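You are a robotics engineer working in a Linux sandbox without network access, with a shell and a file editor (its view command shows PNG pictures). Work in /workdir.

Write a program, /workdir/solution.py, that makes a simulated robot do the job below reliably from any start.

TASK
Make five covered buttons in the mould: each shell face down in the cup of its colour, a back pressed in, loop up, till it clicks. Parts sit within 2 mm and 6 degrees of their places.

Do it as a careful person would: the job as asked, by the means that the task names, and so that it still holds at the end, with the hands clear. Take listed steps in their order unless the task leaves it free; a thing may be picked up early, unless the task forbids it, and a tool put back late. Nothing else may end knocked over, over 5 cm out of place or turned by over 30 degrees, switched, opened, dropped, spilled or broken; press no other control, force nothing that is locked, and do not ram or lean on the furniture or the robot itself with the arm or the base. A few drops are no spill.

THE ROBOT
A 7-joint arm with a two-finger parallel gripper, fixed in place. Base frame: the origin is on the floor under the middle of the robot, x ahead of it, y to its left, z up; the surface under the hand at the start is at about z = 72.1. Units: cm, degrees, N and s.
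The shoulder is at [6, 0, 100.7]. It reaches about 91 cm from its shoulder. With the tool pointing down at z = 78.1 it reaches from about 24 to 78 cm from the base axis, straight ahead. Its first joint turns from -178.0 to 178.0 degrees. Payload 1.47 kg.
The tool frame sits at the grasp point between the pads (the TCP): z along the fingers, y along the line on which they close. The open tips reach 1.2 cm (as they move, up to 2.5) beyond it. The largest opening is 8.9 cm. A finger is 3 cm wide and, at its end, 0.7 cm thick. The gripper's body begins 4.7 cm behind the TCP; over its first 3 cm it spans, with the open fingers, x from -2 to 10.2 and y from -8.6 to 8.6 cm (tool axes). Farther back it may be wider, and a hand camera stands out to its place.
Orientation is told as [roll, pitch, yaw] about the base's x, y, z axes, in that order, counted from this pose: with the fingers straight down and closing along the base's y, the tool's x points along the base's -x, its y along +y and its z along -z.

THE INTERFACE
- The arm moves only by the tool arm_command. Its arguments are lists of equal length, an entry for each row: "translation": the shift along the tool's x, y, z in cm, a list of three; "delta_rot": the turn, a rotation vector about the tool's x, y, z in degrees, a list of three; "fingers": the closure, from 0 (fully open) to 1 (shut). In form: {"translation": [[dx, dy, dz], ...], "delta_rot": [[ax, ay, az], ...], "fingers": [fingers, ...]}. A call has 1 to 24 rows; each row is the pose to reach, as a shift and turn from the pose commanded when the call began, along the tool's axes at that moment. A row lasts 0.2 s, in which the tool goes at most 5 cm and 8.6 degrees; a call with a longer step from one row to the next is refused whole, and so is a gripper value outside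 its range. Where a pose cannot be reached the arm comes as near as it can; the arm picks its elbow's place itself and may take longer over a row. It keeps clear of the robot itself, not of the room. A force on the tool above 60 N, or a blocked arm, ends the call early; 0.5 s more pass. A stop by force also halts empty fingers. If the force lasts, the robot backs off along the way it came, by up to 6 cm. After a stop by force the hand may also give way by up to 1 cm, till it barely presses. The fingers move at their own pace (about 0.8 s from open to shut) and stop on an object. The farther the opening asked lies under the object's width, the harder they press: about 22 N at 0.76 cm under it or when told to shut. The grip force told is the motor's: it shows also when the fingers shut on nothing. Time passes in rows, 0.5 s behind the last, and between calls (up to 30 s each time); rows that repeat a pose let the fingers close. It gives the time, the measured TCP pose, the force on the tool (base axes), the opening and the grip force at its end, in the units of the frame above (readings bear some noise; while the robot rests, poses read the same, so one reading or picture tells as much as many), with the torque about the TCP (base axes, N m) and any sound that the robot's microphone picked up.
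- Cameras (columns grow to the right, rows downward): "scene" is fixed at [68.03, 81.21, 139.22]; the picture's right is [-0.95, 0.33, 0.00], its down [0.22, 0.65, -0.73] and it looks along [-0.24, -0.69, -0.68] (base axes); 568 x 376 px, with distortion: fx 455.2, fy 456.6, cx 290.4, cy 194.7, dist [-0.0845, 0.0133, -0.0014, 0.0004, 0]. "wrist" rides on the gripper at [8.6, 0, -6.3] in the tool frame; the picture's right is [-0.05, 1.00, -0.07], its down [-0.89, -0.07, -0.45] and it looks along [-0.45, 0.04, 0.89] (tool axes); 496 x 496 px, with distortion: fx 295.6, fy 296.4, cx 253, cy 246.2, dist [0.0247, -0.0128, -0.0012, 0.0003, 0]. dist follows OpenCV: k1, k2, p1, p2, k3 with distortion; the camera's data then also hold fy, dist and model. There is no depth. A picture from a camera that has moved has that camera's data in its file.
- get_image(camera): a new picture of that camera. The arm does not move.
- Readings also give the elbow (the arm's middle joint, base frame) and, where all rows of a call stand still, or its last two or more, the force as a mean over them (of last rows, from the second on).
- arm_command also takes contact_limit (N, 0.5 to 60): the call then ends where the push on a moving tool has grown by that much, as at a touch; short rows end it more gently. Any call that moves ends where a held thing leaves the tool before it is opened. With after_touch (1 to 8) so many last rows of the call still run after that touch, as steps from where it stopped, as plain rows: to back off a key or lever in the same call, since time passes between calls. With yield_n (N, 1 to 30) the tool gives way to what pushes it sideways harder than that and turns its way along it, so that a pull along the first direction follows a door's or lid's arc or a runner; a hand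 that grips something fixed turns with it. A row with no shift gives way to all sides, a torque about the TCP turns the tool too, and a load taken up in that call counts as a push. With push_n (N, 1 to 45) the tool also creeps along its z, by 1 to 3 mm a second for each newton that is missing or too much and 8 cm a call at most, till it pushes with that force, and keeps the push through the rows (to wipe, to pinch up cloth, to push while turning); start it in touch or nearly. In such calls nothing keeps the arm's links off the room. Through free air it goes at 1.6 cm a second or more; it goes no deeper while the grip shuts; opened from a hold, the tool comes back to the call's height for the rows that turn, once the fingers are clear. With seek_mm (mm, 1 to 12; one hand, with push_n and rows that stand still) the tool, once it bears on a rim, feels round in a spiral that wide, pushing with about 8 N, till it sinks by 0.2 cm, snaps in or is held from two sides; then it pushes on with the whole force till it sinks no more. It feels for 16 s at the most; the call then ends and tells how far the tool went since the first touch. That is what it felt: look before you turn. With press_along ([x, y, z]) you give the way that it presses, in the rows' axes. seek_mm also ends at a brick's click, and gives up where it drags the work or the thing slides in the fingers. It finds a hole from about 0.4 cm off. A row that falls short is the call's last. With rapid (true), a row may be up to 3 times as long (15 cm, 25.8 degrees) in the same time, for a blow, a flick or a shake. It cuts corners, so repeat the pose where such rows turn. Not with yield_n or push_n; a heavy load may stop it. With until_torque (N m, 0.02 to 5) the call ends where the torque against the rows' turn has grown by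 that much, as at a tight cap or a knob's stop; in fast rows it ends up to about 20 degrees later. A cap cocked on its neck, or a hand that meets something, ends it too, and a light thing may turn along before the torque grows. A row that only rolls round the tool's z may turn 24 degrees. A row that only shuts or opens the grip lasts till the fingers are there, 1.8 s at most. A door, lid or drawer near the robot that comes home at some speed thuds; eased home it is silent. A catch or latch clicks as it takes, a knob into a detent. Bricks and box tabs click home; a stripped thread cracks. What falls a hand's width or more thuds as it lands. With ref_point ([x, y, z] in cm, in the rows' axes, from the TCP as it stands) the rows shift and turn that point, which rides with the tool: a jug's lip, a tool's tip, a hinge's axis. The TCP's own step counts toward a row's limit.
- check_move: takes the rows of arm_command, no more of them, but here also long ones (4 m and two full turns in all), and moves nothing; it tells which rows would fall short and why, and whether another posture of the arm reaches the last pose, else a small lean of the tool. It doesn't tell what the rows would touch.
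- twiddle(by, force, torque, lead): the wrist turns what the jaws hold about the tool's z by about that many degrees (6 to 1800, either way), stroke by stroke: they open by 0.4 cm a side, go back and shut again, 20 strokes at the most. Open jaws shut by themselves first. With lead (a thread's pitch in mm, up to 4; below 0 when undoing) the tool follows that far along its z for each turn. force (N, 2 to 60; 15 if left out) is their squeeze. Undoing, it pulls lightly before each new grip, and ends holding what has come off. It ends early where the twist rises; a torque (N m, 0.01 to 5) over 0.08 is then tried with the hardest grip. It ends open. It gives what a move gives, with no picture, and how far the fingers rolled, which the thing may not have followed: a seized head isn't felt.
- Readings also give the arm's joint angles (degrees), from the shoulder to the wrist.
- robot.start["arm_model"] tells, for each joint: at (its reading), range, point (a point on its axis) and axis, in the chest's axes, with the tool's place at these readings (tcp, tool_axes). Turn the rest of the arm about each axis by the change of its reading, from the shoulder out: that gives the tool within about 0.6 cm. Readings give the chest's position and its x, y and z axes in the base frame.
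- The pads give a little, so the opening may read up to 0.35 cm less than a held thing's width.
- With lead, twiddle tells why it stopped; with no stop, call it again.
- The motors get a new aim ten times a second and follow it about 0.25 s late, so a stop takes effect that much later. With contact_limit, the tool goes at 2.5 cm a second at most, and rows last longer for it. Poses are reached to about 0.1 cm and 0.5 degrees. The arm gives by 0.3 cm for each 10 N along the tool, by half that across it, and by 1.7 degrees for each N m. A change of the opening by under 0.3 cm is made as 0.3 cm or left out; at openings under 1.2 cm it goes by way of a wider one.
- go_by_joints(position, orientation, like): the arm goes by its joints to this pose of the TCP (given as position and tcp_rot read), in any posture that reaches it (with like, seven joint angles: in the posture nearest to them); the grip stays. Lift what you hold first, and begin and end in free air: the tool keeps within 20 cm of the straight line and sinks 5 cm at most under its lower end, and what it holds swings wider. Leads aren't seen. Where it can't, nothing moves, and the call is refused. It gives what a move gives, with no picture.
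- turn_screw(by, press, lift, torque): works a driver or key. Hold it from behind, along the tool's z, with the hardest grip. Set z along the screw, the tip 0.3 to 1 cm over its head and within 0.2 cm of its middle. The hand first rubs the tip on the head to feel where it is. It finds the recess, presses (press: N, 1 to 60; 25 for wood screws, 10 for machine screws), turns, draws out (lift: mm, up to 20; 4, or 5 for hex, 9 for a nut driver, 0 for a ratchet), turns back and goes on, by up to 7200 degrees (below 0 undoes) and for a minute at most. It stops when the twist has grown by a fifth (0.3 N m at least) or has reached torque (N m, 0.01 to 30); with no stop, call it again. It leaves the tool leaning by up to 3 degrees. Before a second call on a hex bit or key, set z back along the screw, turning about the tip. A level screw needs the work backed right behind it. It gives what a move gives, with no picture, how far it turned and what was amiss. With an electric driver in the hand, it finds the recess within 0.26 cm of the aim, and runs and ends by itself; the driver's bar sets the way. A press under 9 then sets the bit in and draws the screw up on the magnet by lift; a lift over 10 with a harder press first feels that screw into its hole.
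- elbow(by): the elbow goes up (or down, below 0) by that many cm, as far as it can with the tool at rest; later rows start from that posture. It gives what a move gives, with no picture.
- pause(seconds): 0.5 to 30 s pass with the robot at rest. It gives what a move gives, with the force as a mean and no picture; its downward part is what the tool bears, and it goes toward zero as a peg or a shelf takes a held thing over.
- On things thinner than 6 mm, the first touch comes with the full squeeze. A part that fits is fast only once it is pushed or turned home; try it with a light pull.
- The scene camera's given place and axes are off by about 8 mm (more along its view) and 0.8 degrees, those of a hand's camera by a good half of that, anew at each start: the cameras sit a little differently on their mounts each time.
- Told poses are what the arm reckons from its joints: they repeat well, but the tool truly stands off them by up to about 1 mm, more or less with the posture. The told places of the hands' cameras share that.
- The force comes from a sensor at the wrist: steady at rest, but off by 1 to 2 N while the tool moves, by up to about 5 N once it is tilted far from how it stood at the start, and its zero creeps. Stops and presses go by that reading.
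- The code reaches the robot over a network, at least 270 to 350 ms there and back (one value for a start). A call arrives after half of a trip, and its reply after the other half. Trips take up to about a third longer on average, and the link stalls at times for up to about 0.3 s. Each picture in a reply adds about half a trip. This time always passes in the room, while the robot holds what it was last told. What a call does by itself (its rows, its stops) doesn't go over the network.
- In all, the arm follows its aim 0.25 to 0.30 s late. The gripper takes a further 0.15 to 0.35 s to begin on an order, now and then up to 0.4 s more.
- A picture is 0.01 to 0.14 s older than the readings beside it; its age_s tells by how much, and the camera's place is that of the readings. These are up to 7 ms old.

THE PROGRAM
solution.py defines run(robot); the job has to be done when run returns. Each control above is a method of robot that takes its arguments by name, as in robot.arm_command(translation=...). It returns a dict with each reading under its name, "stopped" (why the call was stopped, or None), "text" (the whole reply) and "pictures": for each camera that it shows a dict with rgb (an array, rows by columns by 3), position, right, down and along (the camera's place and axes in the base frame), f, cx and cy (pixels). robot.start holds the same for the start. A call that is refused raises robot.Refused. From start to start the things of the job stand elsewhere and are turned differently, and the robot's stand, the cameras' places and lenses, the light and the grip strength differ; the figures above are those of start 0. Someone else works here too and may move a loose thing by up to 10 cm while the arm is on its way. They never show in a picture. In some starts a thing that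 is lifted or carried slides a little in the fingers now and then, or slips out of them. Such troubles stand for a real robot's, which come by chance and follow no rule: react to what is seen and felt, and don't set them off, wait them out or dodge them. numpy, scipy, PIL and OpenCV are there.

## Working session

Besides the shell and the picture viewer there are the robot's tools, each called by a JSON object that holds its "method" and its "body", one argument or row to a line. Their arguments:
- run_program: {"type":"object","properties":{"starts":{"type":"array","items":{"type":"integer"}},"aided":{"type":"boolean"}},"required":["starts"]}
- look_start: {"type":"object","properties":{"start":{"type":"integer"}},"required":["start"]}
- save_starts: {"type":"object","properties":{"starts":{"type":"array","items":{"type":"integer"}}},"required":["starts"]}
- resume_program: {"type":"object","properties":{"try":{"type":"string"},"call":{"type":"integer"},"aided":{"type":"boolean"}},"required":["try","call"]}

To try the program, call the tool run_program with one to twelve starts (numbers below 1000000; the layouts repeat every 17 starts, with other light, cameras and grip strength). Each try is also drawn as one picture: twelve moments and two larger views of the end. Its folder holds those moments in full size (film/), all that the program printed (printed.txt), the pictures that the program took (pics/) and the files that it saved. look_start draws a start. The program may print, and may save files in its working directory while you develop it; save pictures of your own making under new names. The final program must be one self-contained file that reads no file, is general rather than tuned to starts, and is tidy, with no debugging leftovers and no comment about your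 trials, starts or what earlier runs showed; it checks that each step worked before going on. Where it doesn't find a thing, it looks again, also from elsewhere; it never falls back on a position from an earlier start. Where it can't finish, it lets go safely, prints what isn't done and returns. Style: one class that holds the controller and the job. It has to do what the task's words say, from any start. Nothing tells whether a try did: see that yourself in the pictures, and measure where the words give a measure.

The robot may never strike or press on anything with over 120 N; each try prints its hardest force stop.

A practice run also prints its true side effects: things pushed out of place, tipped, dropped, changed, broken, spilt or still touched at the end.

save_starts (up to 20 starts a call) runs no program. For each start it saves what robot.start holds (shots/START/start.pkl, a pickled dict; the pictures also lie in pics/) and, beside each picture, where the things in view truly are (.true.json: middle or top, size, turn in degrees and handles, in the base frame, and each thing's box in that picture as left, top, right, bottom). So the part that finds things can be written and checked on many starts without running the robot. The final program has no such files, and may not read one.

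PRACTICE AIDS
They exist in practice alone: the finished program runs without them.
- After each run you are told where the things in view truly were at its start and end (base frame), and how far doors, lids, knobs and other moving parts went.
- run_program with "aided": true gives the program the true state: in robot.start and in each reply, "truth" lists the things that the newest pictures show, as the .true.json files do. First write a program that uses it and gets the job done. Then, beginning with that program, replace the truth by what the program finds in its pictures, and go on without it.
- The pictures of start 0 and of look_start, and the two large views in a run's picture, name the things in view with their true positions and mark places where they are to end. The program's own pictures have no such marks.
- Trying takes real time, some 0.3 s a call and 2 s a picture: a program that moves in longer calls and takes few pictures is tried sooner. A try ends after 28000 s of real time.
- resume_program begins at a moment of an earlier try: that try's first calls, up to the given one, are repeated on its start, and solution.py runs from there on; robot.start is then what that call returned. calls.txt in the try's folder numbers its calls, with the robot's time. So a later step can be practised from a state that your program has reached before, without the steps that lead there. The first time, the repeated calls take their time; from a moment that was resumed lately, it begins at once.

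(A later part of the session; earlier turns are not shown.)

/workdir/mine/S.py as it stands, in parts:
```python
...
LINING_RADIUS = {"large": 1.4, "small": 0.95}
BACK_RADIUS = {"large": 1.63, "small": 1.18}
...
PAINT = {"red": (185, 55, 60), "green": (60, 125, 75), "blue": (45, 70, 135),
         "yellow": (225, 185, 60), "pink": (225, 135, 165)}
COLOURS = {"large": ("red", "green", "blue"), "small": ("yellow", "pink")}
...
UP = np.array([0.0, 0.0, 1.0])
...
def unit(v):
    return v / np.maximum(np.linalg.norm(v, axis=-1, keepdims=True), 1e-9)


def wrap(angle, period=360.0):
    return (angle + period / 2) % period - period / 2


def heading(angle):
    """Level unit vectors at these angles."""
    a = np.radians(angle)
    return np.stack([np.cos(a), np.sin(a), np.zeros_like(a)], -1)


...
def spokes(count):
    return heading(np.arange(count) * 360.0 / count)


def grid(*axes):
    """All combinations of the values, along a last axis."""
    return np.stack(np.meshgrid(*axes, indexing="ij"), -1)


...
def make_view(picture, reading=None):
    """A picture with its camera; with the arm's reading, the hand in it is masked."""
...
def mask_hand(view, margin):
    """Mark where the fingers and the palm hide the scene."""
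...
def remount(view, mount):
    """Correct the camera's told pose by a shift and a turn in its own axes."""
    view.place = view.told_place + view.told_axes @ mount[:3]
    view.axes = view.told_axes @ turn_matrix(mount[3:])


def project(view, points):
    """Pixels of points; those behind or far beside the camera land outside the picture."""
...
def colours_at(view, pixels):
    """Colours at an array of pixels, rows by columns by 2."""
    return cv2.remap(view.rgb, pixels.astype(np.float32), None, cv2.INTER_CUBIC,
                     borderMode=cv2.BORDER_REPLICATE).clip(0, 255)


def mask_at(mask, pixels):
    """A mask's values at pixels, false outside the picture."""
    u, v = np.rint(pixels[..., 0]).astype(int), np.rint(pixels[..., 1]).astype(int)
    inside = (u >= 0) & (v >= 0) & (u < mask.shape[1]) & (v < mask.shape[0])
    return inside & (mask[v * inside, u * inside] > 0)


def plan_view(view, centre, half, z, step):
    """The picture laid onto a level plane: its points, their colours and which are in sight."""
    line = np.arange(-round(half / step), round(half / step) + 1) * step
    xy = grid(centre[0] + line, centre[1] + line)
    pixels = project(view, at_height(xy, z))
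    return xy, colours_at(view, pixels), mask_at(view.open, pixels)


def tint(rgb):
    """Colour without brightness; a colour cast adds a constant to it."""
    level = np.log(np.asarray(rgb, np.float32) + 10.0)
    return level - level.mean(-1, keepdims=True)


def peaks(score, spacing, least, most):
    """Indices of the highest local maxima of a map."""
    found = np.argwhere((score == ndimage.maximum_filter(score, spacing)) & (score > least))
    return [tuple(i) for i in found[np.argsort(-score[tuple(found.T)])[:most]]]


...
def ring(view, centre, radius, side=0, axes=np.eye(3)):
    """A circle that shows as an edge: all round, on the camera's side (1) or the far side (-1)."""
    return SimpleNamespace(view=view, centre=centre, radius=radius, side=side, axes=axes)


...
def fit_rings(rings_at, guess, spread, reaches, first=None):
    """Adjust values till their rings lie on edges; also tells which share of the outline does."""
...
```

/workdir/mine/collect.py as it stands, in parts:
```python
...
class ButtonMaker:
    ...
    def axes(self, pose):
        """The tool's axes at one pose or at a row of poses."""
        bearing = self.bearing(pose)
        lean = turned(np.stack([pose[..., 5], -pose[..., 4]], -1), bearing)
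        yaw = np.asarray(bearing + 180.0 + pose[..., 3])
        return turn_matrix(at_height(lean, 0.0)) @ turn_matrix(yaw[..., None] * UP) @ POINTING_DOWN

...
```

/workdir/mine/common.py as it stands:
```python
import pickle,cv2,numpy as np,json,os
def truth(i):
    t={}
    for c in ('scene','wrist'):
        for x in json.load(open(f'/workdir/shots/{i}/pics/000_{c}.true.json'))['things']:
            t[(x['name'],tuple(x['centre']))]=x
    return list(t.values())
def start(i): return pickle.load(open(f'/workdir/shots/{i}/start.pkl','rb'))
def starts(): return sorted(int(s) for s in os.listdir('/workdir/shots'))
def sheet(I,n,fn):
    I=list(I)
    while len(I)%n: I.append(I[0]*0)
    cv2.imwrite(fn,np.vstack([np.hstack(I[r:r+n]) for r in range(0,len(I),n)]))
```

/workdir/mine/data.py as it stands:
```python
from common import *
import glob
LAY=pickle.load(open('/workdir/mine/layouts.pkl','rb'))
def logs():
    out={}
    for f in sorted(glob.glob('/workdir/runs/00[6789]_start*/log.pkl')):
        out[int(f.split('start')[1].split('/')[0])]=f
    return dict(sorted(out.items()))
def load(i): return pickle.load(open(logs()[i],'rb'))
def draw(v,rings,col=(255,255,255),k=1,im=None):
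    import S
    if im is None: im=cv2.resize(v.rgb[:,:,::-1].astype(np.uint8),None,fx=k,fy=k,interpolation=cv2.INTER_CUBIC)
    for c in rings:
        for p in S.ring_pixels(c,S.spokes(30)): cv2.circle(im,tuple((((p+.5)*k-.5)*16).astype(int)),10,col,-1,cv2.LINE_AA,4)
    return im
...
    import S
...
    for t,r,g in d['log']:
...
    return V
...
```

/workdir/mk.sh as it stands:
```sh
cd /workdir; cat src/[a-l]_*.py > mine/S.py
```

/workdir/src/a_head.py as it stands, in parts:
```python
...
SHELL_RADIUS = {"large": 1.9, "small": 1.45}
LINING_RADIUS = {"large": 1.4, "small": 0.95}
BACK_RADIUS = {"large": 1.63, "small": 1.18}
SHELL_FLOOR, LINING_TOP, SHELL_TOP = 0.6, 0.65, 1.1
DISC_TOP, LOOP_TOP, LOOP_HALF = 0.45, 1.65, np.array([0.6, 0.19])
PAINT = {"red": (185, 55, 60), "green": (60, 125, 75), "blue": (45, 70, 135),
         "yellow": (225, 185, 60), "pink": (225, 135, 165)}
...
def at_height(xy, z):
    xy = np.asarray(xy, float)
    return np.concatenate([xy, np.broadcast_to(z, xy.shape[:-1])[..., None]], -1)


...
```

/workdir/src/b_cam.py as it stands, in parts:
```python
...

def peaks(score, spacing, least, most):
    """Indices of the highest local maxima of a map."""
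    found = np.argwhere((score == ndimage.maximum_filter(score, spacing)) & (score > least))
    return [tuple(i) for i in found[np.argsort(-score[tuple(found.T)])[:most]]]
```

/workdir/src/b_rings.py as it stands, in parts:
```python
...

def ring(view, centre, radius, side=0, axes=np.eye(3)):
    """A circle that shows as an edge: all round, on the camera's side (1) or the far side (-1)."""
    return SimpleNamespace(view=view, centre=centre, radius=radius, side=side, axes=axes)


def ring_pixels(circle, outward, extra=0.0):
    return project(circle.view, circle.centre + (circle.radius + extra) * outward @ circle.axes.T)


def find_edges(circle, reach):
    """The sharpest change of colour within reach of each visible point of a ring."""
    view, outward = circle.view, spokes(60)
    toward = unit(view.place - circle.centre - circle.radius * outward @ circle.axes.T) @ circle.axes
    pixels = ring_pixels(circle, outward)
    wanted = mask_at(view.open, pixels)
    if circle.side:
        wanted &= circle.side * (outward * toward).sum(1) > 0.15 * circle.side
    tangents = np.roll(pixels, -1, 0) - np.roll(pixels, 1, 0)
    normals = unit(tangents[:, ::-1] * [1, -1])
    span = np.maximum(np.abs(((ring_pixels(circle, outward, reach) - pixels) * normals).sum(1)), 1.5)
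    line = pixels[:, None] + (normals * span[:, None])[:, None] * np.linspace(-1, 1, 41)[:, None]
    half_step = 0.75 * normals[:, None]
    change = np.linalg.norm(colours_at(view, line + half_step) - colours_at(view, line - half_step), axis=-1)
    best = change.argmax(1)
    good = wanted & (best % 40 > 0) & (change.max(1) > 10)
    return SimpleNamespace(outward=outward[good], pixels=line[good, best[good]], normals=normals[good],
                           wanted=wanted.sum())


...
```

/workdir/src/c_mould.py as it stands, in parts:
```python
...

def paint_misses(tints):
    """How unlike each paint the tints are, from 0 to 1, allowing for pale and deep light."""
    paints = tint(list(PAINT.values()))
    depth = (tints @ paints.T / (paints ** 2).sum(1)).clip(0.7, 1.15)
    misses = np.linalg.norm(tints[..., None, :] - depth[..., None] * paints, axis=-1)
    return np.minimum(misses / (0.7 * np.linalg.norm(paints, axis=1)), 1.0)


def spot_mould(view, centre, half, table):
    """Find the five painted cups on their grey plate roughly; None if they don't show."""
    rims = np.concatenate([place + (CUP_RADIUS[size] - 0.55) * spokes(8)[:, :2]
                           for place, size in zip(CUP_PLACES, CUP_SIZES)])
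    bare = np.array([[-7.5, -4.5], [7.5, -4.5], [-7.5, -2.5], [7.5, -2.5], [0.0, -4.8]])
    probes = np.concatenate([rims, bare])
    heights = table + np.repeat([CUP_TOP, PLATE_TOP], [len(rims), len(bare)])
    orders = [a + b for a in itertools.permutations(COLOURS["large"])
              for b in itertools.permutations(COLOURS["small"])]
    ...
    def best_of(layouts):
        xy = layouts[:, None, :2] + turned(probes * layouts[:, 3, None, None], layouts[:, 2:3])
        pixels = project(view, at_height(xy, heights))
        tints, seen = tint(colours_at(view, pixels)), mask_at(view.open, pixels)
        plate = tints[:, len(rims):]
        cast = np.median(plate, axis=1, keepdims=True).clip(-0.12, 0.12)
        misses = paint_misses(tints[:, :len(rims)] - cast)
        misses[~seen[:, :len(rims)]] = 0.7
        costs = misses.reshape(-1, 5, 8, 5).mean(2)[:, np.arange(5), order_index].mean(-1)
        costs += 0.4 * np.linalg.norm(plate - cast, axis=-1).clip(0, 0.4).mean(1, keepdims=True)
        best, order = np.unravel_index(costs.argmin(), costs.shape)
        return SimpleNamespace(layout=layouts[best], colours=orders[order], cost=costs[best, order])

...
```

```bash
cd /workdir && ls -la src mine/cal.pkl && cd mine && cat >> data.py <<'E'
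CAL=pickle.load(open('/workdir/mine/cal.pkl','rb'))
def views(k):
    import S
    d=load(k); V=[]
    for t,r,g in d['log']:
        v=S.make_view(g['pictures']['wrist'],r); S.remount(v,CAL[k][:6]); S.mask_hand(v,.2); v.tag=t; V.append(v)
    return V
def parts(k): return [t for t in LAY[k%17] if 'shell' in t['name'] or 'button back' in t['name']]
E
cat > t4.py <<'E'
from data import *
from S import *
I=[]
for k in logs():
    V=views(k); z=CAL[k][6]
    for v in sorted((v for v in V if isinstance(v.tag,tuple)),key=lambda v:('back' in v.tag[0],v.tag[0])):
        u=project(v,np.r_[v.tag[1],z+.6]); h=3.0*v.focal[0]/np.linalg.norm(v.place-np.r_[v.tag[1],z]); s=56/h
        I.append(cv2.warpAffine(v.rgb[:,:,::-1].astype(np.uint8),np.array([[s,0,56-s*u[0]],[0,s,56-s*u[1]]]),(112,112),flags=cv2.INTER_CUBIC))
sheet(I,11,'s.png')
E
python3 t4.py
```

```text
-rw-r--r-- 1 agent agent 2162 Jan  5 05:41 mine/cal.pkl

src:
total 36
drwxr-xr-x 2 agent agent 4096 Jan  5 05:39 .
drwxr-xr-x 8 agent agent 4096 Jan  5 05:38 ..
-rw-r--r-- 1 agent agent 3197 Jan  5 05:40 a_head.py
-rw-r--r-- 1 agent agent 3901 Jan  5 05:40 b_cam.py
-rw-r--r-- 1 agent agent 2468 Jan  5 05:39 b_rings.py
-rw-r--r-- 1 agent agent 4273 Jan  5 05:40 c_mould.py
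-rw-r--r-- 1 agent agent 4433 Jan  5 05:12 m_motion0.py
```

View /workdir/mine/s.png

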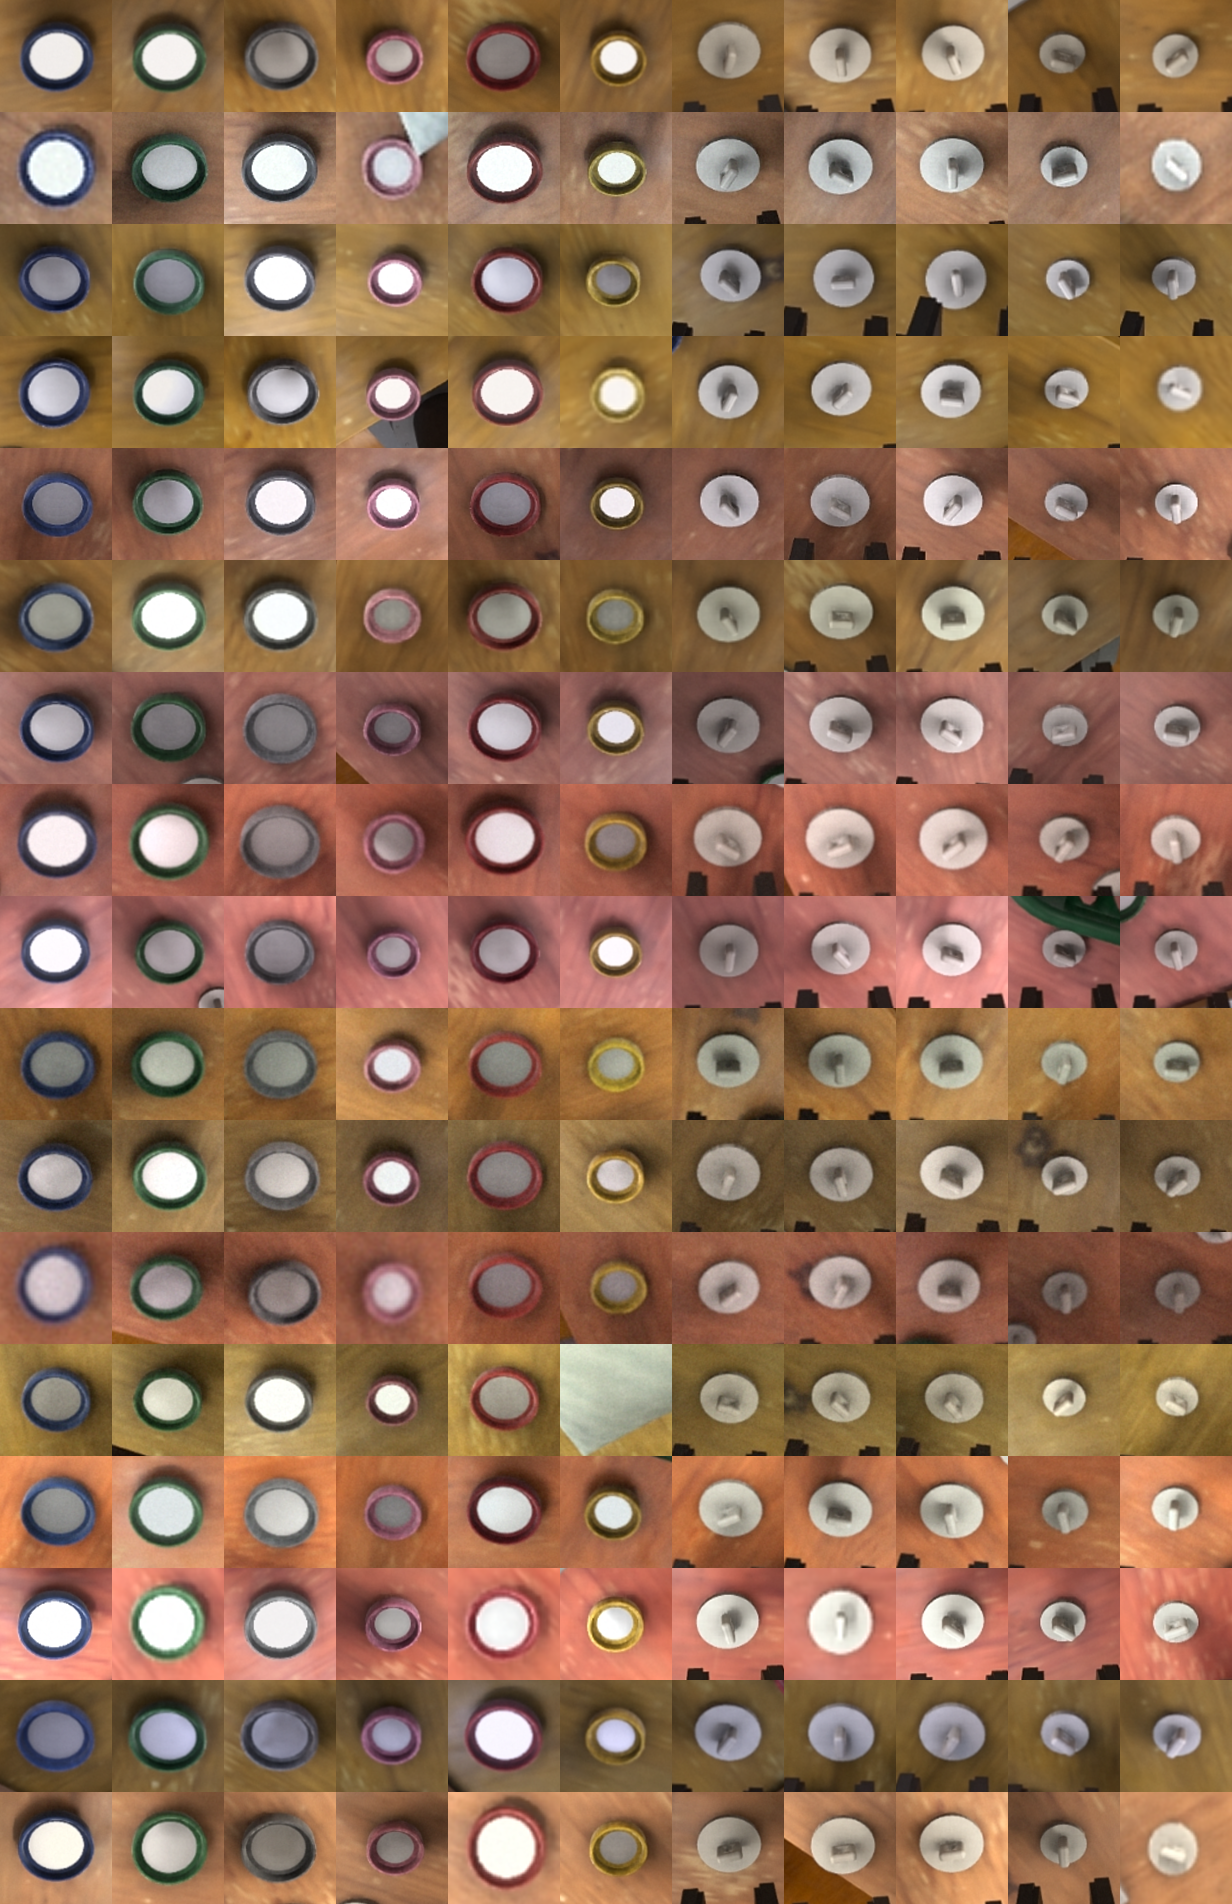

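```bash
cd /workdir && cat > src/d_parts.py <<'E'
# ---------------------------------------------------------------- the parts

def metalness(rgb):
    """High where a colour is light and grey."""
    return 2 * np.log(rgb.min(-1) + 20.0) - 1.3 * np.log(rgb.max(-1) + 20.0)


def spot_discs(view, centre, half, z, scale):
    """Middles and radii of round pieces of metal at this height."""
    step = 0.15
    xy, colours, seen = plan_view(view, centre, half, z, step)
    slope = np.stack(np.gradient(cv2.GaussianBlur(metalness(colours), (0, 0), 0.8)), -1) * seen[..., None]
    slope /= np.linalg.norm(slope, axis=-1, keepdims=True) + 0.03
    offsets = grid(*[np.arange(-14, 15) * step] * 2)
    radii = scale * np.array([*LINING_RADIUS.values(), *BACK_RADIUS.values()])
    scores = []
    for radius in radii:
        band = np.exp(-0.5 * ((np.linalg.norm(offsets, axis=-1) - radius) / 0.1) ** 2)
        kernel = -unit(offsets) * (band / band.sum())[..., None]
        scores.append(sum(cv2.filter2D(slope[..., i], -1, kernel[..., i]) for i in range(2)))
    best = np.argmax(scores, 0); sc=np.max(scores,0)
    return [(xy[i], radii[best[i]], sc[i]) for i in peaks(np.max(scores, 0), 21, 0.35, 40)]


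E
sh mk.sh; cd mine; cat > t5.py <<'E'
from data import *
from S import *
import time
R=[];miss=[]
t0=time.time()
for k in logs():
    V=views(k); z=CAL[k][6]; s=CAL[k][10]; P=parts(k); C=np.array([p['centre'][:2] for p in P])
    for j,v in enumerate(V):
        c=v.place[:2]+v.axes[:2,2]*(v.place[2]-z)*.7
        found=set()
        for xy,r,sc in spot_discs(v,c,(v.place[2]-z)*1.1,z+.55,s):
            x,q=fit_rings(lambda x:[ring(v,np.r_[x[:2],z+.55*s],x[2])],[*xy,r],1.0,(.2,.1))
            d=np.linalg.norm(C-x[:2],axis=1); i=d.argmin(); name=P[i]['name'] if d[i]<.8 else 'none'
            if name!='none': found.add(i)
            ray=v.place-np.r_[x[:2],z]; px=abs(ray@v.axes[:,2])/v.focal[0]; inc=np.degrees(np.arccos(unit(ray)[2]))
            R.append(dict(k=k,j=j,name=name,sc=sc,q=q,r=x[2]/s,px=px,inc=inc,xy=x[:2],err=x[:2]-C[i],tag=v.tag))
        for i,p in enumerate(P):
            if i not in found and mask_at(v.open,project(v,np.r_[C[i],z+.5]+2*spokes(8))).all():
                inc=np.degrees(np.arccos(unit(v.place-np.r_[C[i],z])[2]))
                if inc<45: miss.append((k,j,p['name'],int(inc)))
print(time.time()-t0); print(miss)
pickle.dump(R,open('R.pkl','wb'))
for n in sorted({r['name'] for r in R}):
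  for lo,hi in ((0,.09),(.09,1)):
    A=np.array([[r['sc'],r['q'],r['r']] for r in R if r['name']==n and r['inc']<45 and lo<r['px']<hi])
    print('%-20s'%n,len(A),*[np.percentile(A[:,i],[0,3,50,97,100]).round(2) for i in range(3)])
E
python3 t5.py
```

```text
91.19232630729675
[(3, 0, 'yellow button shell', 34), (12, 5, 'yellow button shell', 16), (12, 23, 'yellow button shell', 29)]
blue button shell    44 [0.39 0.46 0.88 0.92 0.92] [0.31 0.67 1.   1.   1.  ] [1.11 1.3  1.42 1.43 1.44]
blue button shell    64 [0.44 0.79 0.88 0.91 0.92] [0.56 0.95 1.   1.   1.  ] [1.23 1.41 1.43 1.48 1.49]
green button shell   51 [0.39 0.45 0.88 0.91 0.92] [0.37 0.42 1.   1.   1.  ] [1.05 1.18 1.41 1.44 1.59]
green button shell   67 [0.36 0.47 0.88 0.9  0.91] [0.56 0.63 1.   1.   1.  ] [1.3  1.4  1.44 1.63 1.72]
grey button shell    36 [0.43 0.67 0.85 0.89 0.89] [0.37 0.47 0.61 1.   1.  ] [1.12 1.4  1.53 1.73 1.74]
grey button shell    65 [0.41 0.5  0.86 0.9  0.9 ] [0.53 0.62 0.93 1.   1.  ] [1.42 1.43 1.48 1.66 1.68]
large button back    129 [0.36 0.41 0.91 0.94 0.95] [0.5  0.66 1.   1.   1.  ] [1.41 1.63 1.64 1.66 1.67]
large button back    193 [0.46 0.55 0.9  0.94 0.94] [0.8  0.96 1.   1.   1.  ] [1.64 1.64 1.66 1.68 1.69]
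none                 2971 [0.35 0.36 0.46 0.67 0.74] [0.   0.   0.27 0.55 0.83] [0.22 0.81 1.03 1.75 3.1 ]
none                 4195 [0.35 0.38 0.52 0.68 0.79] [0.   0.   0.4  0.67 0.88] [0.01 0.78 1.02 1.72 2.58]
pink button shell    45 [0.38 0.43 0.89 0.92 0.92] [0.36 0.39 0.98 1.   1.  ] [0.96 0.96 0.97 1.49 1.63]
pink button shell    57 [0.62 0.8  0.88 0.9  0.91] [0.6  0.61 0.9  1.   1.  ] [0.96 0.96 1.05 1.56 1.6 ]
red button shell     45 [0.38 0.42 0.92 0.94 0.94] [0.33 0.44 1.   1.   1.  ] [1.11 1.32 1.42 1.43 1.43]
red button shell     67 [0.47 0.76 0.92 0.93 0.94] [0.37 0.93 1.   1.   1.  ] [1.02 1.4  1.43 1.49 1.51]
small button back    91 [0.36 0.44 0.89 0.94 0.94] [0.39 0.6  0.93 1.   1.  ] [0.98 1.11 1.19 1.22 1.29]
small button back    137 [0.47 0.62 0.9  0.93 0.94] [0.75 0.87 1.   1.   1.  ] [1.17 1.19 1.21 1.23 1.25]
yellow button shell  35 [0.36 0.47 0.93 0.95 0.95] [0.65 0.65 0.97 1.   1.  ] [0.93 0.95 0.97 1.   1.04]
yellow button shell  69 [0.42 0.59 0.92 0.93 0.94] [0.53 0.58 0.9  1.   1.  ] [0.94 0.94 0.99 1.09 1.14]
```

```bash
cd /workdir && cat > src/d_parts.py <<'E'
# ---------------------------------------------------------------- the parts

def metalness(rgb):
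    """High where a colour is light and grey."""
    return 2 * np.log(rgb.min(-1) + 20.0) - 1.3 * np.log(rgb.max(-1) + 20.0)


def spot_discs(view, centre, half, z, scale):
    """Middles of round pieces of metal at this height."""
    step = 0.15
    xy, colours, seen = plan_view(view, centre, half, z, step)
    slope = np.stack(np.gradient(cv2.GaussianBlur(metalness(colours), (0, 0), 0.8)), -1) * seen[..., None]
    slope /= np.linalg.norm(slope, axis=-1, keepdims=True) + 0.06
    offsets = grid(*[np.arange(-14, 15) * step] * 2)
    score = np.zeros(seen.shape)
    for radius, _ in METAL.values():
        band = np.exp(-0.5 * ((np.linalg.norm(offsets, axis=-1) - radius * scale) / 0.1) ** 2)
        kernel = -unit(offsets) * (band / band.sum())[..., None]
        score = np.maximum(score, sum(cv2.filter2D(slope[..., i], -1, kernel[..., i]) for i in range(2)))
    return [(xy[i],score[i]) for i in peaks(score, 17, 0.45, 30)]


def name_part(view, xy, floor, scale):
    """Measure the disc at a place and tell which part it belongs to; None if to none."""
    def disc(x, height):
        return [ring(view, at_height(x[:2], floor + height * scale), x[2] * scale)]

    def profile(middle, radii, height):
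        points = at_height(middle, floor + height * scale) + scale * radii[:, None, None] * spokes(48)
        pixels = project(view, points)
        seen = mask_at(view.open, pixels[-1])
        return np.median(colours_at(view, pixels)[:, seen if seen.any() else ~seen], axis=1)

    radii = np.arange(0.7, 1.96, 0.025)
    for _ in range(2):
        change = np.linalg.norm(ndimage.gaussian_filter1d(profile(xy, radii, 0.55), 1.5, axis=0, order=1), axis=1)
        edges = peaks(change, 7, 0.4 * change.max(), 5)
        if not edges:
            return None
        (*xy, radius), _ = fit_rings(lambda x: disc(x, 0.55), [*xy, radii[min(edges)]], 1.0, (0.15,))
    kind, size = min(METAL, key=lambda key: abs(METAL[key][0] + 0.03 - radius))
    (*xy, radius), share = fit_rings(lambda x: disc(x, METAL[kind, size][1]), [*xy, radius], 1.0, (0.12, 0.08))
    metal = profile(xy, np.array([radius - 0.25]), METAL[kind, size][1])[0]
    rim = profile(xy, np.array([SHELL_RADIUS[size] - 0.2]), 0.85)[0]
    wood = profile(xy, np.array([SHELL_RADIUS[size] + 0.7]), 0.3)[0]
    return SimpleNamespace(kind=kind, size=size, xy=np.array(xy), share=share, radius=radius, metal=metal, rim=rim, wood=wood)


E
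python3 - <<'E'
s=open('/workdir/src/a_head.py').read()
s=s.replace('''LINING_RADIUS = {"large": 1.4, "small": 0.95}
BACK_RADIUS = {"large": 1.63, "small": 1.18}
SHELL_FLOOR, LINING_TOP, SHELL_TOP = 0.6, 0.65, 1.1
DISC_TOP, LOOP_TOP, LOOP_HALF = 0.45, 1.65, np.array([0.6, 0.19])
''','''SHELL_FLOOR, SHELL_TOP = 0.6, 1.1
DISC_TOP, LOOP_TOP, LOOP_HALF = 0.45, 1.65, np.array([0.6, 0.19])
METAL = {("shell", "large"): (1.4, 0.65), ("shell", "small"): (0.95, 0.65),  # radius and height of the bare disc
         ("back", "large"): (1.63, DISC_TOP), ("back", "small"): (1.18, DISC_TOP)}
''')
open('/workdir/src/a_head.py','w').write(s)
E
sh mk.sh; cd mine; cat > t5.py <<'E'
from data import *
from S import *
import time
R=[];miss=[]
t0=time.time()
for k in logs():
    V=views(k); z=CAL[k][6]; s=CAL[k][10]; P=parts(k); C=np.array([p['centre'][:2] for p in P])
    for j,v in enumerate(V):
        c=v.place[:2]+v.axes[:2,2]*(v.place[2]-z)*.7
        found=set()
        for xy,sc in spot_discs(v,c,(v.place[2]-z)*1.1,z+.55,s):
            p=name_part(v,xy,z,s)
            if p is None: continue
            x=p.xy
            d=np.linalg.norm(C-x[:2],axis=1); i=d.argmin(); name=P[i]['name'] if d[i]<.8 else 'none'
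            if name!='none': found.add(i)
            ray=v.place-np.r_[x[:2],z]; px=abs(ray@v.axes[:,2])/v.focal[0]; inc=np.degrees(np.arccos(unit(ray)[2]))
            R.append(dict(k=k,j=j,name=name,sc=sc,p=p,px=px,inc=inc,err=x[:2]-C[i],tag=v.tag,whole=mask_at(v.open,project(v,np.r_[x,z+.5]+1.8*spokes(8))).all()))
        for i,p in enumerate(P):
            if i not in found and mask_at(v.open,project(v,np.r_[C[i],z+.5]+2*spokes(8))).all():
                inc=np.degrees(np.arccos(unit(v.place-np.r_[C[i],z])[2]))
                if inc<45: miss.append((k,j,p['name'],int(inc)))
print(time.time()-t0); print(miss)
pickle.dump(R,open('R.pkl','wb'))
E
cat > t6.py <<'E'
from data import *
from S import *
from collections import Counter
R=pickle.load(open('R.pkl','rb'))
for n in sorted({r['name'] for r in R}):
  for lo,hi in ((0,.09),(.09,1)):
    Q=[r for r in R if r['name']==n and r['inc']<45 and lo<r['px']<hi and r['whole']]
    A=np.array([[r['sc'],r['p'].share,r['p'].radius,np.linalg.norm(tint(r['p'].metal))] for r in Q])
    print('%-20s'%n,len(A),*[np.percentile(A[:,i],[0,3,50,97,100]).round(2) for i in range(4)])
    T=np.array([tint(r['p'].rim)-tint(r['p'].metal) for r in Q])
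    print('       ',dict(Counter((r['p'].kind+r['p'].size) for r in Q)),T.mean(0).round(2),T.std(0).round(2),np.percentile(np.linalg.norm(T,axis=1),[0,5,95,100]).round(2))
E
python3 t5.py; python3 t6.py
```

```text
81.7092125415802
[(3, 0, 'yellow button shell', 34), (12, 5, 'yellow button shell', 16), (12, 23, 'yellow button shell', 29), (14, 0, 'red button shell', 35)]
blue button shell    30 [0.76 0.77 0.83 0.86 0.86] [0.95 0.96 1.   1.   1.  ] [1.39 1.39 1.41 1.42 1.43] [0.   0.   0.04 0.1  0.11]
        {'shelllarge': 30} [-0.19 -0.06  0.24] [0.05 0.01 0.05] [0.15 0.18 0.38 0.4 ]
blue button shell    60 [0.73 0.75 0.8  0.85 0.86] [0.95 0.95 1.   1.   1.  ] [1.39 1.4  1.43 1.48 1.49] [0.   0.   0.04 0.08 0.12]
        {'shelllarge': 60} [-0.12 -0.07  0.19] [0.05 0.02 0.06] [0.05 0.1  0.33 0.35]
green button shell   36 [0.76 0.77 0.81 0.85 0.85] [0.93 0.97 1.   1.   1.  ] [1.39 1.4  1.41 1.43 1.43] [0.   0.01 0.04 0.11 0.12]
        {'shelllarge': 36} [-0.12  0.19 -0.07] [0.03 0.03 0.03] [0.14 0.18 0.3  0.31]
green button shell   58 [0.69 0.72 0.8  0.83 0.83] [0.82 0.88 1.   1.   1.  ] [1.4  1.4  1.43 1.48 1.49] [0.   0.   0.03 0.08 0.11]
        {'shelllarge': 58} [-0.06  0.14 -0.08] [0.04 0.04 0.03] [0.09 0.11 0.24 0.26]
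grey button shell    32 [0.6  0.62 0.75 0.81 0.81] [0.32 0.38 1.   1.   1.  ] [1.13 1.16 1.4  1.44 1.69] [0.   0.   0.03 0.1  0.11]
        {'shelllarge': 27, 'backlarge': 1, 'backsmall': 3, 'shellsmall': 1} [ 0. -0. -0.] [0.02 0.01 0.03] [0.   0.   0.07 0.08]
grey button shell    58 [0.66 0.7  0.77 0.82 0.83] [0.8  0.86 0.99 1.   1.  ] [1.4  1.41 1.45 1.5  1.51] [0.   0.   0.02 0.08 0.13]
        {'shelllarge': 58} [ 0.04 -0.01 -0.03] [0.03 0.02 0.03] [0.01 0.02 0.12 0.16]
large button back    102 [0.8  0.8  0.85 0.89 0.9 ] [0.45 0.55 1.   1.   1.  ] [0.61 0.73 1.65 1.68 1.68] [0.   0.01 0.08 0.13 0.15]
        {'backlarge': 97, 'shellsmall': 5} [ 0.26 -0.   -0.26] [0.09 0.07 0.11] [0.02 0.15 0.57 0.67]
large button back    170 [0.75 0.76 0.83 0.88 0.89] [0.43 0.62 1.   1.   1.  ] [0.5  0.6  1.66 1.69 1.7 ] [0.   0.01 0.08 0.14 0.18]
        {'backlarge': 152, 'shellsmall': 18} [ 0.16 -0.02 -0.15] [0.09 0.04 0.08] [0.01 0.05 0.4  0.53]
none                 728 [0.45 0.45 0.5  0.64 0.67] [0.   0.13 0.35 0.92 1.  ] [0.39 0.72 1.15 1.75 1.93] [0.   0.01 0.06 0.7  1.  ]
        {'backsmall': 175, 'shellsmall': 328, 'backlarge': 112, 'shelllarge': 113} [ 0.1   0.01 -0.12] [0.13 0.07 0.14] [0.   0.01 0.54 0.99]
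none                 1439 [0.45 0.45 0.49 0.63 0.68] [0.   0.03 0.47 0.78 1.  ] [0.47 0.67 1.   1.7  2.08] [0.   0.01 0.09 1.23 1.78]
        {'shellsmall': 870, 'backlarge': 137, 'backsmall': 263, 'shelllarge': 169} [ 0.09  0.02 -0.12] [0.13 0.07 0.14] [0.   0.02 0.52 0.84]
pink button shell    36 [0.73 0.75 0.82 0.86 0.86] [0.62 0.73 0.99 1.   1.  ] [0.95 0.95 0.96 1.03 1.04] [0.   0.   0.04 0.11 0.11]
        {'shellsmall': 36} [ 0.22 -0.16 -0.06] [0.03 0.02 0.03] [0.19 0.23 0.33 0.39]
pink button shell    53 [0.71 0.71 0.79 0.83 0.84] [0.53 0.56 0.9  1.   1.  ] [0.91 0.94 0.99 1.16 1.18] [0.   0.   0.06 0.15 0.2 ]
        {'shellsmall': 45, 'backsmall': 8} [ 0.18 -0.12 -0.06] [0.04 0.03 0.02] [0.1  0.13 0.29 0.33]
red button shell     34 [0.84 0.85 0.87 0.89 0.9 ] [1. 1. 1. 1. 1.] [1.4  1.4  1.41 1.42 1.42] [0.   0.   0.05 0.13 0.13]
        {'shelllarge': 34} [ 0.4 -0.2 -0.2] [0.07 0.04 0.05] [0.3  0.34 0.6  0.72]
red button shell     63 [0.82 0.82 0.85 0.87 0.89] [0.85 0.93 1.   1.   1.  ] [1.4  1.4  1.43 1.49 1.5 ] [0.   0.   0.04 0.13 0.15]
        {'shelllarge': 63} [ 0.36 -0.16 -0.2 ] [0.07 0.05 0.04] [0.18 0.3  0.58 0.66]
small button back    70 [0.69 0.71 0.84 0.89 0.9 ] [0.57 0.68 0.95 1.   1.  ] [0.68 0.79 1.2  1.23 1.23] [0.01 0.02 0.08 0.13 0.19]
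        {'backsmall': 66, 'shellsmall': 4} [ 0.28  0.   -0.28] [0.06 0.08 0.12] [0.13 0.23 0.65 0.71]
small button back    120 [0.69 0.74 0.82 0.88 0.89] [0.4 0.6 1.  1.  1. ] [0.57 0.65 1.21 1.23 1.24] [0.   0.01 0.09 0.14 0.17]
        {'backsmall': 110, 'shellsmall': 10} [ 0.18 -0.01 -0.17] [0.05 0.04 0.06] [0.1  0.15 0.38 0.47]
yellow button shell  29 [0.82 0.84 0.88 0.91 0.91] [0.65 0.68 0.98 1.   1.  ] [0.93 0.94 0.96 0.99 0.99] [0.01 0.01 0.04 0.11 0.12]
        {'shellsmall': 29} [ 0.33  0.15 -0.48] [0.03 0.03 0.05] [0.48 0.49 0.69 0.71]
yellow button shell  61 [0.56 0.75 0.86 0.88 0.88] [0.57 0.61 0.93 1.   1.  ] [0.93 0.94 0.99 1.13 1.17] [0.   0.01 0.06 0.2  0.26]
        {'shellsmall': 60, 'backsmall': 1} [ 0.25  0.11 -0.36] [0.06 0.04 0.09] [0.13 0.28 0.61 0.66]
```

```bash
cd /workdir && python3 - <<'E'
s=open('src/b_rings.py').read()
s=s.replace('''def ring(view, centre, radius, side=0, axes=np.eye(3)):
    """A circle that shows as an edge: all round, on the camera's side (1) or the far side (-1)."""
    return SimpleNamespace(view=view, centre=centre, radius=radius, side=side, axes=axes)
''','''def ring(view, centre, radius, side=0, metal=False, axes=np.eye(3)):
    """A circle that shows as an edge: all round, on the camera's side (1) or the far side (-1)."""
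    return SimpleNamespace(view=view, centre=centre, radius=radius, side=side, metal=metal, axes=axes)
''')
s=s.replace('''    normals = unit(tangents[:, ::-1] * [1, -1])
    span = np.maximum(np.abs(((ring_pixels(circle, outward, reach) - pixels) * normals).sum(1)), 1.5)
''','''    normals = unit(tangents[:, ::-1] * [-1, 1])
    span = np.maximum(((ring_pixels(circle, outward, reach) - pixels) * normals).sum(1), 1.5)
''')
s=s.replace('''    half_step = 0.75 * normals[:, None]
    change = np.linalg.norm(colours_at(view, line + half_step) - colours_at(view, line - half_step), axis=-1)
''','''    inside, outside = (colours_at(view, line + step * normals[:, None]) for step in (-0.75, 0.75))
    change = shine(inside) - shine(outside) if circle.metal else np.linalg.norm(inside - outside, axis=-1)
''')
open('src/b_rings.py','w').write(s)
s=open('src/b_cam.py').read()
s=s.replace('''def peaks(''','''def shine(rgb):
    """High where a colour is light and grey, like bare metal."""
    return 2 * rgb.min(-1) - rgb.max(-1)


def peaks(''')
open('src/b_cam.py','w').write(s)
s=open('src/d_parts.py').read()
a=s.index('def metalness'); b=s.index('def spot_discs')
s=s[:a]+s[b:]
s=s.replace('''    slope = np.stack(np.gradient(cv2.GaussianBlur(metalness(colours), (0, 0), 0.8)), -1) * seen[..., None]
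    slope /= np.linalg.norm(slope, axis=-1, keepdims=True) + 0.06
''','''    colours = cv2.GaussianBlur(colours, (0, 0), 0.8)
    slope = np.stack(np.gradient(shine(colours)), -1) * seen[..., None]
    slope /= np.linalg.norm(slope, axis=-1, keepdims=True) + 1.0 + 0.06 * colours.max(-1, keepdims=True)
''')
s=s.replace("x[2] * scale)]","x[2] * scale, metal=True)]")
s=s.replace('''    radii = np.arange(0.7, 1.96, 0.025)''','''    radii = np.arange(0.75, 1.96, 0.025)''')
s=s.replace('''        change = np.linalg.norm(ndimage.gaussian_filter1d(profile(xy, radii, 0.55), 1.5, axis=0, order=1), axis=1)
        edges = peaks(change, 7, 0.4 * change.max(), 5)
''','''        fall = -ndimage.gaussian_filter1d(shine(profile(xy, radii, 0.55)), 1.5, order=1)
        edges = [i for i in peaks(fall, 7, 0.4 * fall.max(), 5) if radii[i] > 0.85]
''')
open('src/d_parts.py','w').write(s)
E
sh mk.sh; cd mine; python3 t5.py; python3 t6.py
```

```text
70.11964869499207
[(3, 0, 'yellow button shell', 34), (12, 5, 'yellow button shell', 16), (12, 23, 'yellow button shell', 29), (14, 0, 'red button shell', 35)]
blue button shell    30 [0.73 0.74 0.81 0.85 0.85] [0.93 0.98 1.   1.   1.  ] [1.4  1.4  1.41 1.43 1.43] [0.   0.   0.04 0.1  0.11]
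        {'shelllarge': 30} [-0.19 -0.06  0.24] [0.05 0.01 0.05] [0.15 0.17 0.38 0.4 ]
blue button shell    60 [0.71 0.74 0.79 0.83 0.84] [0.97 0.98 1.   1.   1.  ] [1.39 1.4  1.43 1.47 1.48] [0.   0.   0.03 0.08 0.12]
        {'shelllarge': 60} [-0.12 -0.07  0.19] [0.05 0.02 0.06] [0.05 0.1  0.33 0.35]
green button shell   36 [0.75 0.76 0.81 0.85 0.85] [0.97 0.98 1.   1.   1.  ] [1.39 1.4  1.41 1.44 1.44] [0.   0.01 0.04 0.11 0.12]
        {'shelllarge': 36} [-0.12  0.19 -0.07] [0.03 0.03 0.03] [0.14 0.18 0.3  0.31]
green button shell   58 [0.68 0.7  0.8  0.83 0.83] [0.85 0.95 1.   1.   1.  ] [1.4  1.4  1.43 1.48 1.49] [0.   0.   0.03 0.08 0.11]
        {'shelllarge': 58} [-0.06  0.14 -0.08] [0.04 0.04 0.03] [0.09 0.11 0.24 0.26]
grey button shell    32 [0.59 0.63 0.77 0.83 0.84] [0.28 0.31 1.   1.   1.  ] [1.38 1.39 1.41 1.74 1.74] [0.   0.   0.03 0.09 0.11]
        {'shelllarge': 29, 'backlarge': 3} [ 0.01 -0.   -0.  ] [0.02 0.01 0.03] [0.   0.01 0.07 0.1 ]
grey button shell    58 [0.67 0.69 0.8  0.83 0.84] [0.75 0.8  0.98 1.   1.  ] [1.4  1.41 1.45 1.56 1.61] [0.   0.   0.02 0.08 0.13]
        {'shelllarge': 56, 'backlarge': 2} [ 0.04 -0.01 -0.03] [0.03 0.02 0.03] [0.01 0.02 0.11 0.16]
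large button back    103 [0.76 0.77 0.81 0.85 0.86] [0.82 0.87 1.   1.   1.  ] [1.64 1.65 1.66 1.68 1.69] [0.   0.01 0.07 0.13 0.14]
        {'backlarge': 103} [ 0.28 -0.01 -0.27] [0.07 0.07 0.09] [0.15 0.27 0.57 0.67]
large button back    170 [0.73 0.74 0.79 0.85 0.85] [0.92 0.95 1.   1.   1.  ] [1.64 1.65 1.67 1.73 1.74] [0.   0.01 0.07 0.13 0.14]
        {'backlarge': 170} [ 0.18 -0.02 -0.16] [0.06 0.04 0.06] [0.1  0.14 0.39 0.53]
none                 455 [0.45 0.45 0.51 0.62 0.65] [0.   0.08 0.3  0.46 0.75] [0.72 0.79 1.15 1.68 1.9 ] [0.   0.01 0.05 0.27 0.77]
        {'shellsmall': 189, 'backsmall': 119, 'backlarge': 42, 'shelllarge': 105} [ 0.12  0.01 -0.13] [0.13 0.07 0.14] [0.   0.01 0.51 0.91]
none                 805 [0.45 0.45 0.5  0.61 0.65] [0.13 0.28 0.47 0.68 0.85] [0.57 0.76 1.08 1.64 2.74] [0.   0.   0.06 0.47 0.71]
        {'shellsmall': 403, 'backsmall': 213, 'shelllarge': 137, 'backlarge': 52} [ 0.1   0.02 -0.12] [0.12 0.08 0.14] [0.   0.01 0.52 0.83]
pink button shell    36 [0.67 0.7  0.79 0.84 0.84] [0.75 0.84 1.   1.   1.  ] [0.95 0.95 0.96 0.97 0.97] [0.   0.   0.04 0.11 0.11]
        {'shellsmall': 36} [ 0.22 -0.16 -0.06] [0.03 0.02 0.03] [0.19 0.22 0.32 0.38]
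pink button shell    53 [0.62 0.64 0.74 0.81 0.82] [0.63 0.69 0.98 1.   1.  ] [0.9  0.93 0.98 1.11 1.16] [0.   0.   0.06 0.13 0.13]
        {'shellsmall': 52, 'backsmall': 1} [ 0.18 -0.12 -0.06] [0.03 0.03 0.02] [0.14 0.17 0.29 0.3 ]
red button shell     34 [0.79 0.81 0.84 0.86 0.87] [1. 1. 1. 1. 1.] [1.4  1.4  1.41 1.43 1.43] [0.   0.   0.05 0.13 0.13]
        {'shelllarge': 34} [ 0.4 -0.2 -0.2] [0.07 0.04 0.05] [0.3  0.34 0.6  0.7 ]
red button shell     63 [0.76 0.78 0.82 0.84 0.86] [0.92 0.97 1.   1.   1.  ] [1.4  1.4  1.42 1.48 1.49] [0.   0.   0.04 0.11 0.16]
        {'shelllarge': 63} [ 0.36 -0.16 -0.2 ] [0.07 0.05 0.04] [0.16 0.3  0.58 0.66]
small button back    70 [0.65 0.69 0.79 0.85 0.86] [0.43 0.79 0.94 1.   1.  ] [1.19 1.2  1.21 1.23 1.26] [0.01 0.01 0.07 0.12 0.13]
        {'backsmall': 70} [ 0.29 -0.   -0.29] [0.06 0.08 0.11] [0.18 0.28 0.65 0.71]
small button back    120 [0.66 0.7  0.78 0.84 0.85] [0.8  0.83 1.   1.   1.  ] [1.19 1.2  1.22 1.25 1.29] [0.   0.01 0.08 0.13 0.14]
        {'backsmall': 120} [ 0.18 -0.01 -0.17] [0.05 0.04 0.06] [0.12 0.15 0.38 0.46]
yellow button shell  29 [0.76 0.79 0.84 0.87 0.87] [0.93 0.95 1.   1.   1.  ] [0.93 0.94 0.96 0.98 1.  ] [0.01 0.01 0.04 0.11 0.11]
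        {'shellsmall': 29} [ 0.32  0.15 -0.47] [0.04 0.03 0.06] [0.48 0.49 0.69 0.7 ]
yellow button shell  62 [0.54 0.7  0.81 0.84 0.85] [0.58 0.77 1.   1.   1.  ] [0.93 0.93 0.97 1.03 1.05] [0.   0.01 0.05 0.13 0.19]
        {'shellsmall': 62} [ 0.26  0.11 -0.37] [0.06 0.04 0.09] [0.13 0.28 0.61 0.72]
```

```bash
cd /workdir && python3 - <<'E'
s=open('src/d_parts.py').read()
a=s.index('    metal = profile(')
s=s[:a]+'''    metal, rim, edge, ground = (tint(profile(xy, np.array([at]), height)[0]) for at, height in (
        (radius - 0.25, 0.55), (SHELL_RADIUS[size] - 0.2, 0.85), (METAL[kind, size][0] + 0.2, 0.45), (2.6, 0.3)))
    if np.linalg.norm(metal) > 0.25 or abs(radius - METAL[kind, size][0] - 0.03) > 0.14:
        return None
    colour = None
    if kind == "shell":
        misses = dict(zip(PAINT, paint_misses(rim - metal, 0.3)), grey=np.linalg.norm(rim - metal))
        colour = min((*COLOURS[size], "grey"), key=misses.get)
    elif np.linalg.norm(edge - metal) < 0.4 * np.linalg.norm(ground - metal) - 0.03:
        kind, colour = "shell", "grey"
    return SimpleNamespace(kind=kind, size=size, colour=colour, xy=np.array(xy), floor=floor, share=share,
                           grain=np.linalg.norm(view.place - at_height(xy, floor)) / view.focal[0],
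                           radius=radius,ratio=(np.linalg.norm(edge - metal)+.03)/np.linalg.norm(ground - metal))


def loop_scores(view, foot, scale):
    """For each heading from 0 to 179, how well a back's loop standing that way matches the picture."""
    yaws = np.arange(180.0)[:, None]
    long, across = heading(yaws), heading(yaws + 90)
    run = np.linspace(-0.85, 0.85, 9)[:, None]
    half_long, half_across, half_high = *LOOP_HALF, (LOOP_TOP - DISC_TOP) / 2
    middle = foot + scale * (DISC_TOP + half_high) * UP
    score = np.zeros(180)
    sides = [(long, half_long), (across, half_across), (UP + 0 * long, half_high)]
    for (way, length), (first, a), (second, b) in (sides, sides[1:] + sides[:1], sides[2:] + sides[:2]):
        for i, j in itertools.product((-1, 1), repeat=2):
            points = middle + scale * (length * run * way + i * a * first + j * b * second)
            toward = view.place - points
            shown = ((i * first * toward).sum(-1) > 0) | ((j * second * toward).sum(-1) > 0)
            pixels = project(view, points)
            extent = pixels[:, -1:] - pixels[:, :1]
            step = unit(extent[..., ::-1] * [1, -1])
            change = ((colours_at(view, pixels + step) - colours_at(view, pixels - step)) * shown[..., None]).mean(1)
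            score += np.sqrt(np.linalg.norm(change, axis=-1)) * np.linalg.norm(extent[:, 0], axis=-1)
    return ndimage.gaussian_filter1d(score / score.mean(), 2, mode="wrap")


'''
s=s.replace("[(xy[i],score[i]) for i in peaks(score, 17, 0.45, 30)]","[(xy[i],score[i]) for i in peaks(score, 17, 0.45, 25)]")
open('src/d_parts.py','w').write(s)
s=open('src/c_mould.py').read()
a=s.index('def paint_misses'); b=s.index('def spot_mould')
s=s[:a]+s[b:]
s=s.replace('''        misses = paint_misses(tints[:, :len(rims)] - cast)
''','''        misses = np.minimum(paint_misses(tints[:, :len(rims)] - cast, 0.7) / paint_misses(np.zeros(3), 0.7), 1.0)
''')
open('src/c_mould.py','w').write(s)
s=open('src/b_cam.py').read()
s=s.replace('''def shine(''','''def paint_misses(tints, palest):
    """How far tints lie from each paint, which may look washed out down to a share of itself."""
    paints = tint(list(PAINT.values()))
    depth = (tints @ paints.T / (paints ** 2).sum(1)).clip(palest, 1.15)
    return np.linalg.norm(tints[..., None, :] - depth[..., None] * paints, axis=-1)


def shine(''')
open('src/b_cam.py','w').write(s)
E
sh mk.sh; cd mine; cat > t7.py <<'E'
from data import *
from S import *
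import os
if not os.path.exists('B.pkl'):
    R=pickle.load(open('R.pkl','rb')); B=[]
    for k in logs():
        V=views(k)
        for r in R:
            if r['k']==k and 'back' in r['name'] and r['whole'] and r['inc']<45 and r['px']<.14:
                T=min(parts(k),key=lambda p:np.linalg.norm(p['centre'][:2]-r['p'].xy)); v=V[r['j']]; v.rgb=v.rgb.astype(np.uint8)
                B.append((v,np.r_[r['p'].xy,CAL[k][6]],CAL[k][10],T['yaw'],r))
    pickle.dump(B,open('B.pkl','wb'))
B=pickle.load(open('B.pkl','rb'))
E=[];I=[]
for v,foot,s,yaw,r in B:
    u8=v.rgb; v.rgb=u8.astype(np.float32)
    sc=loop_scores(v,foot,s); e=wrap(sc.argmax()-yaw,180); other=sc[abs(wrap(np.arange(180)-sc.argmax(),180))>25].max()
    E.append((e,sc.max()-other,r['px'],r['inc'])); v.rgb=u8
    if abs(e)>8 and r['px']<.08:
        u=project(v,foot+[0,0,.6]); z=100/(2.2/r['px'])
        im=cv2.warpAffine(u8[:,:,::-1],np.array([[z,0,100-z*u[0]],[0,z,100-z*u[1]]]),(200,200),flags=cv2.INTER_CUBIC)
        for y,c in((yaw,(0,255,0)),(sc.argmax(),(0,0,255))):
            for i in(-1,1):
              for j in(-1,1): cv2.circle(im,tuple(((project(v,foot+s*(i*.6*heading(y)+j*.19*heading(y+90.)+[0,0,1.65]))-u)*z+100).astype(int)),1,c,-1)
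        I.append(im)
E=np.array(E)
for lo,hi in ((0,.08),(.08,.11),(.11,.15)):
    m=(E[:,2]>lo)&(E[:,2]<hi); print(m.sum(),np.percentile(abs(E[m,0]),[50,80,90,95,99,100]),np.percentile(E[m,1],[0,10,50]).round(2))
print(E[(abs(E[:,0])>8)&(E[:,2]<.08)].round(2))
if I: sheet(I[:40],8,'s.png')
E
python3 t7.py
```

```text
161 [ 3.   6.  10.  15.  23.8 36. ] [0.   0.14 0.34]
21 [ 4.   6.   9.   9.  11.4 12. ] [0.03 0.13 0.34]
75 [ 4.    8.2  13.6  17.   33.42 46.  ] [0.01 0.08 0.23]
[[ 1.000e+01  2.900e-01  6.000e-02  3.000e+01]
 [-1.500e+01  1.600e-01  5.000e-02  2.399e+01]
 [ 2.500e+01  1.800e-01  6.000e-02  2.608e+01]
 [-1.600e+01  2.500e-01  7.000e-02  4.312e+01]
 [-1.400e+01  1.400e-01  8.000e-02  4.349e+01]
 [-1.900e+01  1.400e-01  7.000e-02  4.254e+01]
 [-1.000e+01  2.300e-01  5.000e-02  2.217e+01]
 [ 1.200e+01  9.000e-02  6.000e-02  2.923e+01]
 [-9.000e+00  1.000e-01  6.000e-02  2.946e+01]
 [-2.300e+01  2.000e-02  7.000e-02  4.293e+01]
 [-1.000e+01  2.400e-01  6.000e-02  2.288e+01]
 [ 1.900e+01  8.000e-02  8.000e-02  4.257e+01]
 [ 1.100e+01  3.200e-01  6.000e-02  3.050e+01]
 [ 9.000e+00  1.500e-01  6.000e-02  3.031e+01]
 [ 1.000e+01  4.200e-01  7.000e-02  3.120e+01]
 [ 1.000e+01  1.900e-01  5.000e-02  2.916e+01]
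 [-2.300e+01  7.000e-02  5.000e-02  3.735e+01]
 [ 3.600e+01  3.000e-02  6.000e-02  1.119e+01]
 [ 1.300e+01  1.800e-01  7.000e-02  2.775e+01]
 [ 1.500e+01  2.700e-01  6.000e-02  3.414e+01]
 [ 1.000e+01  4.000e-01  6.000e-02  3.133e+01]]
```

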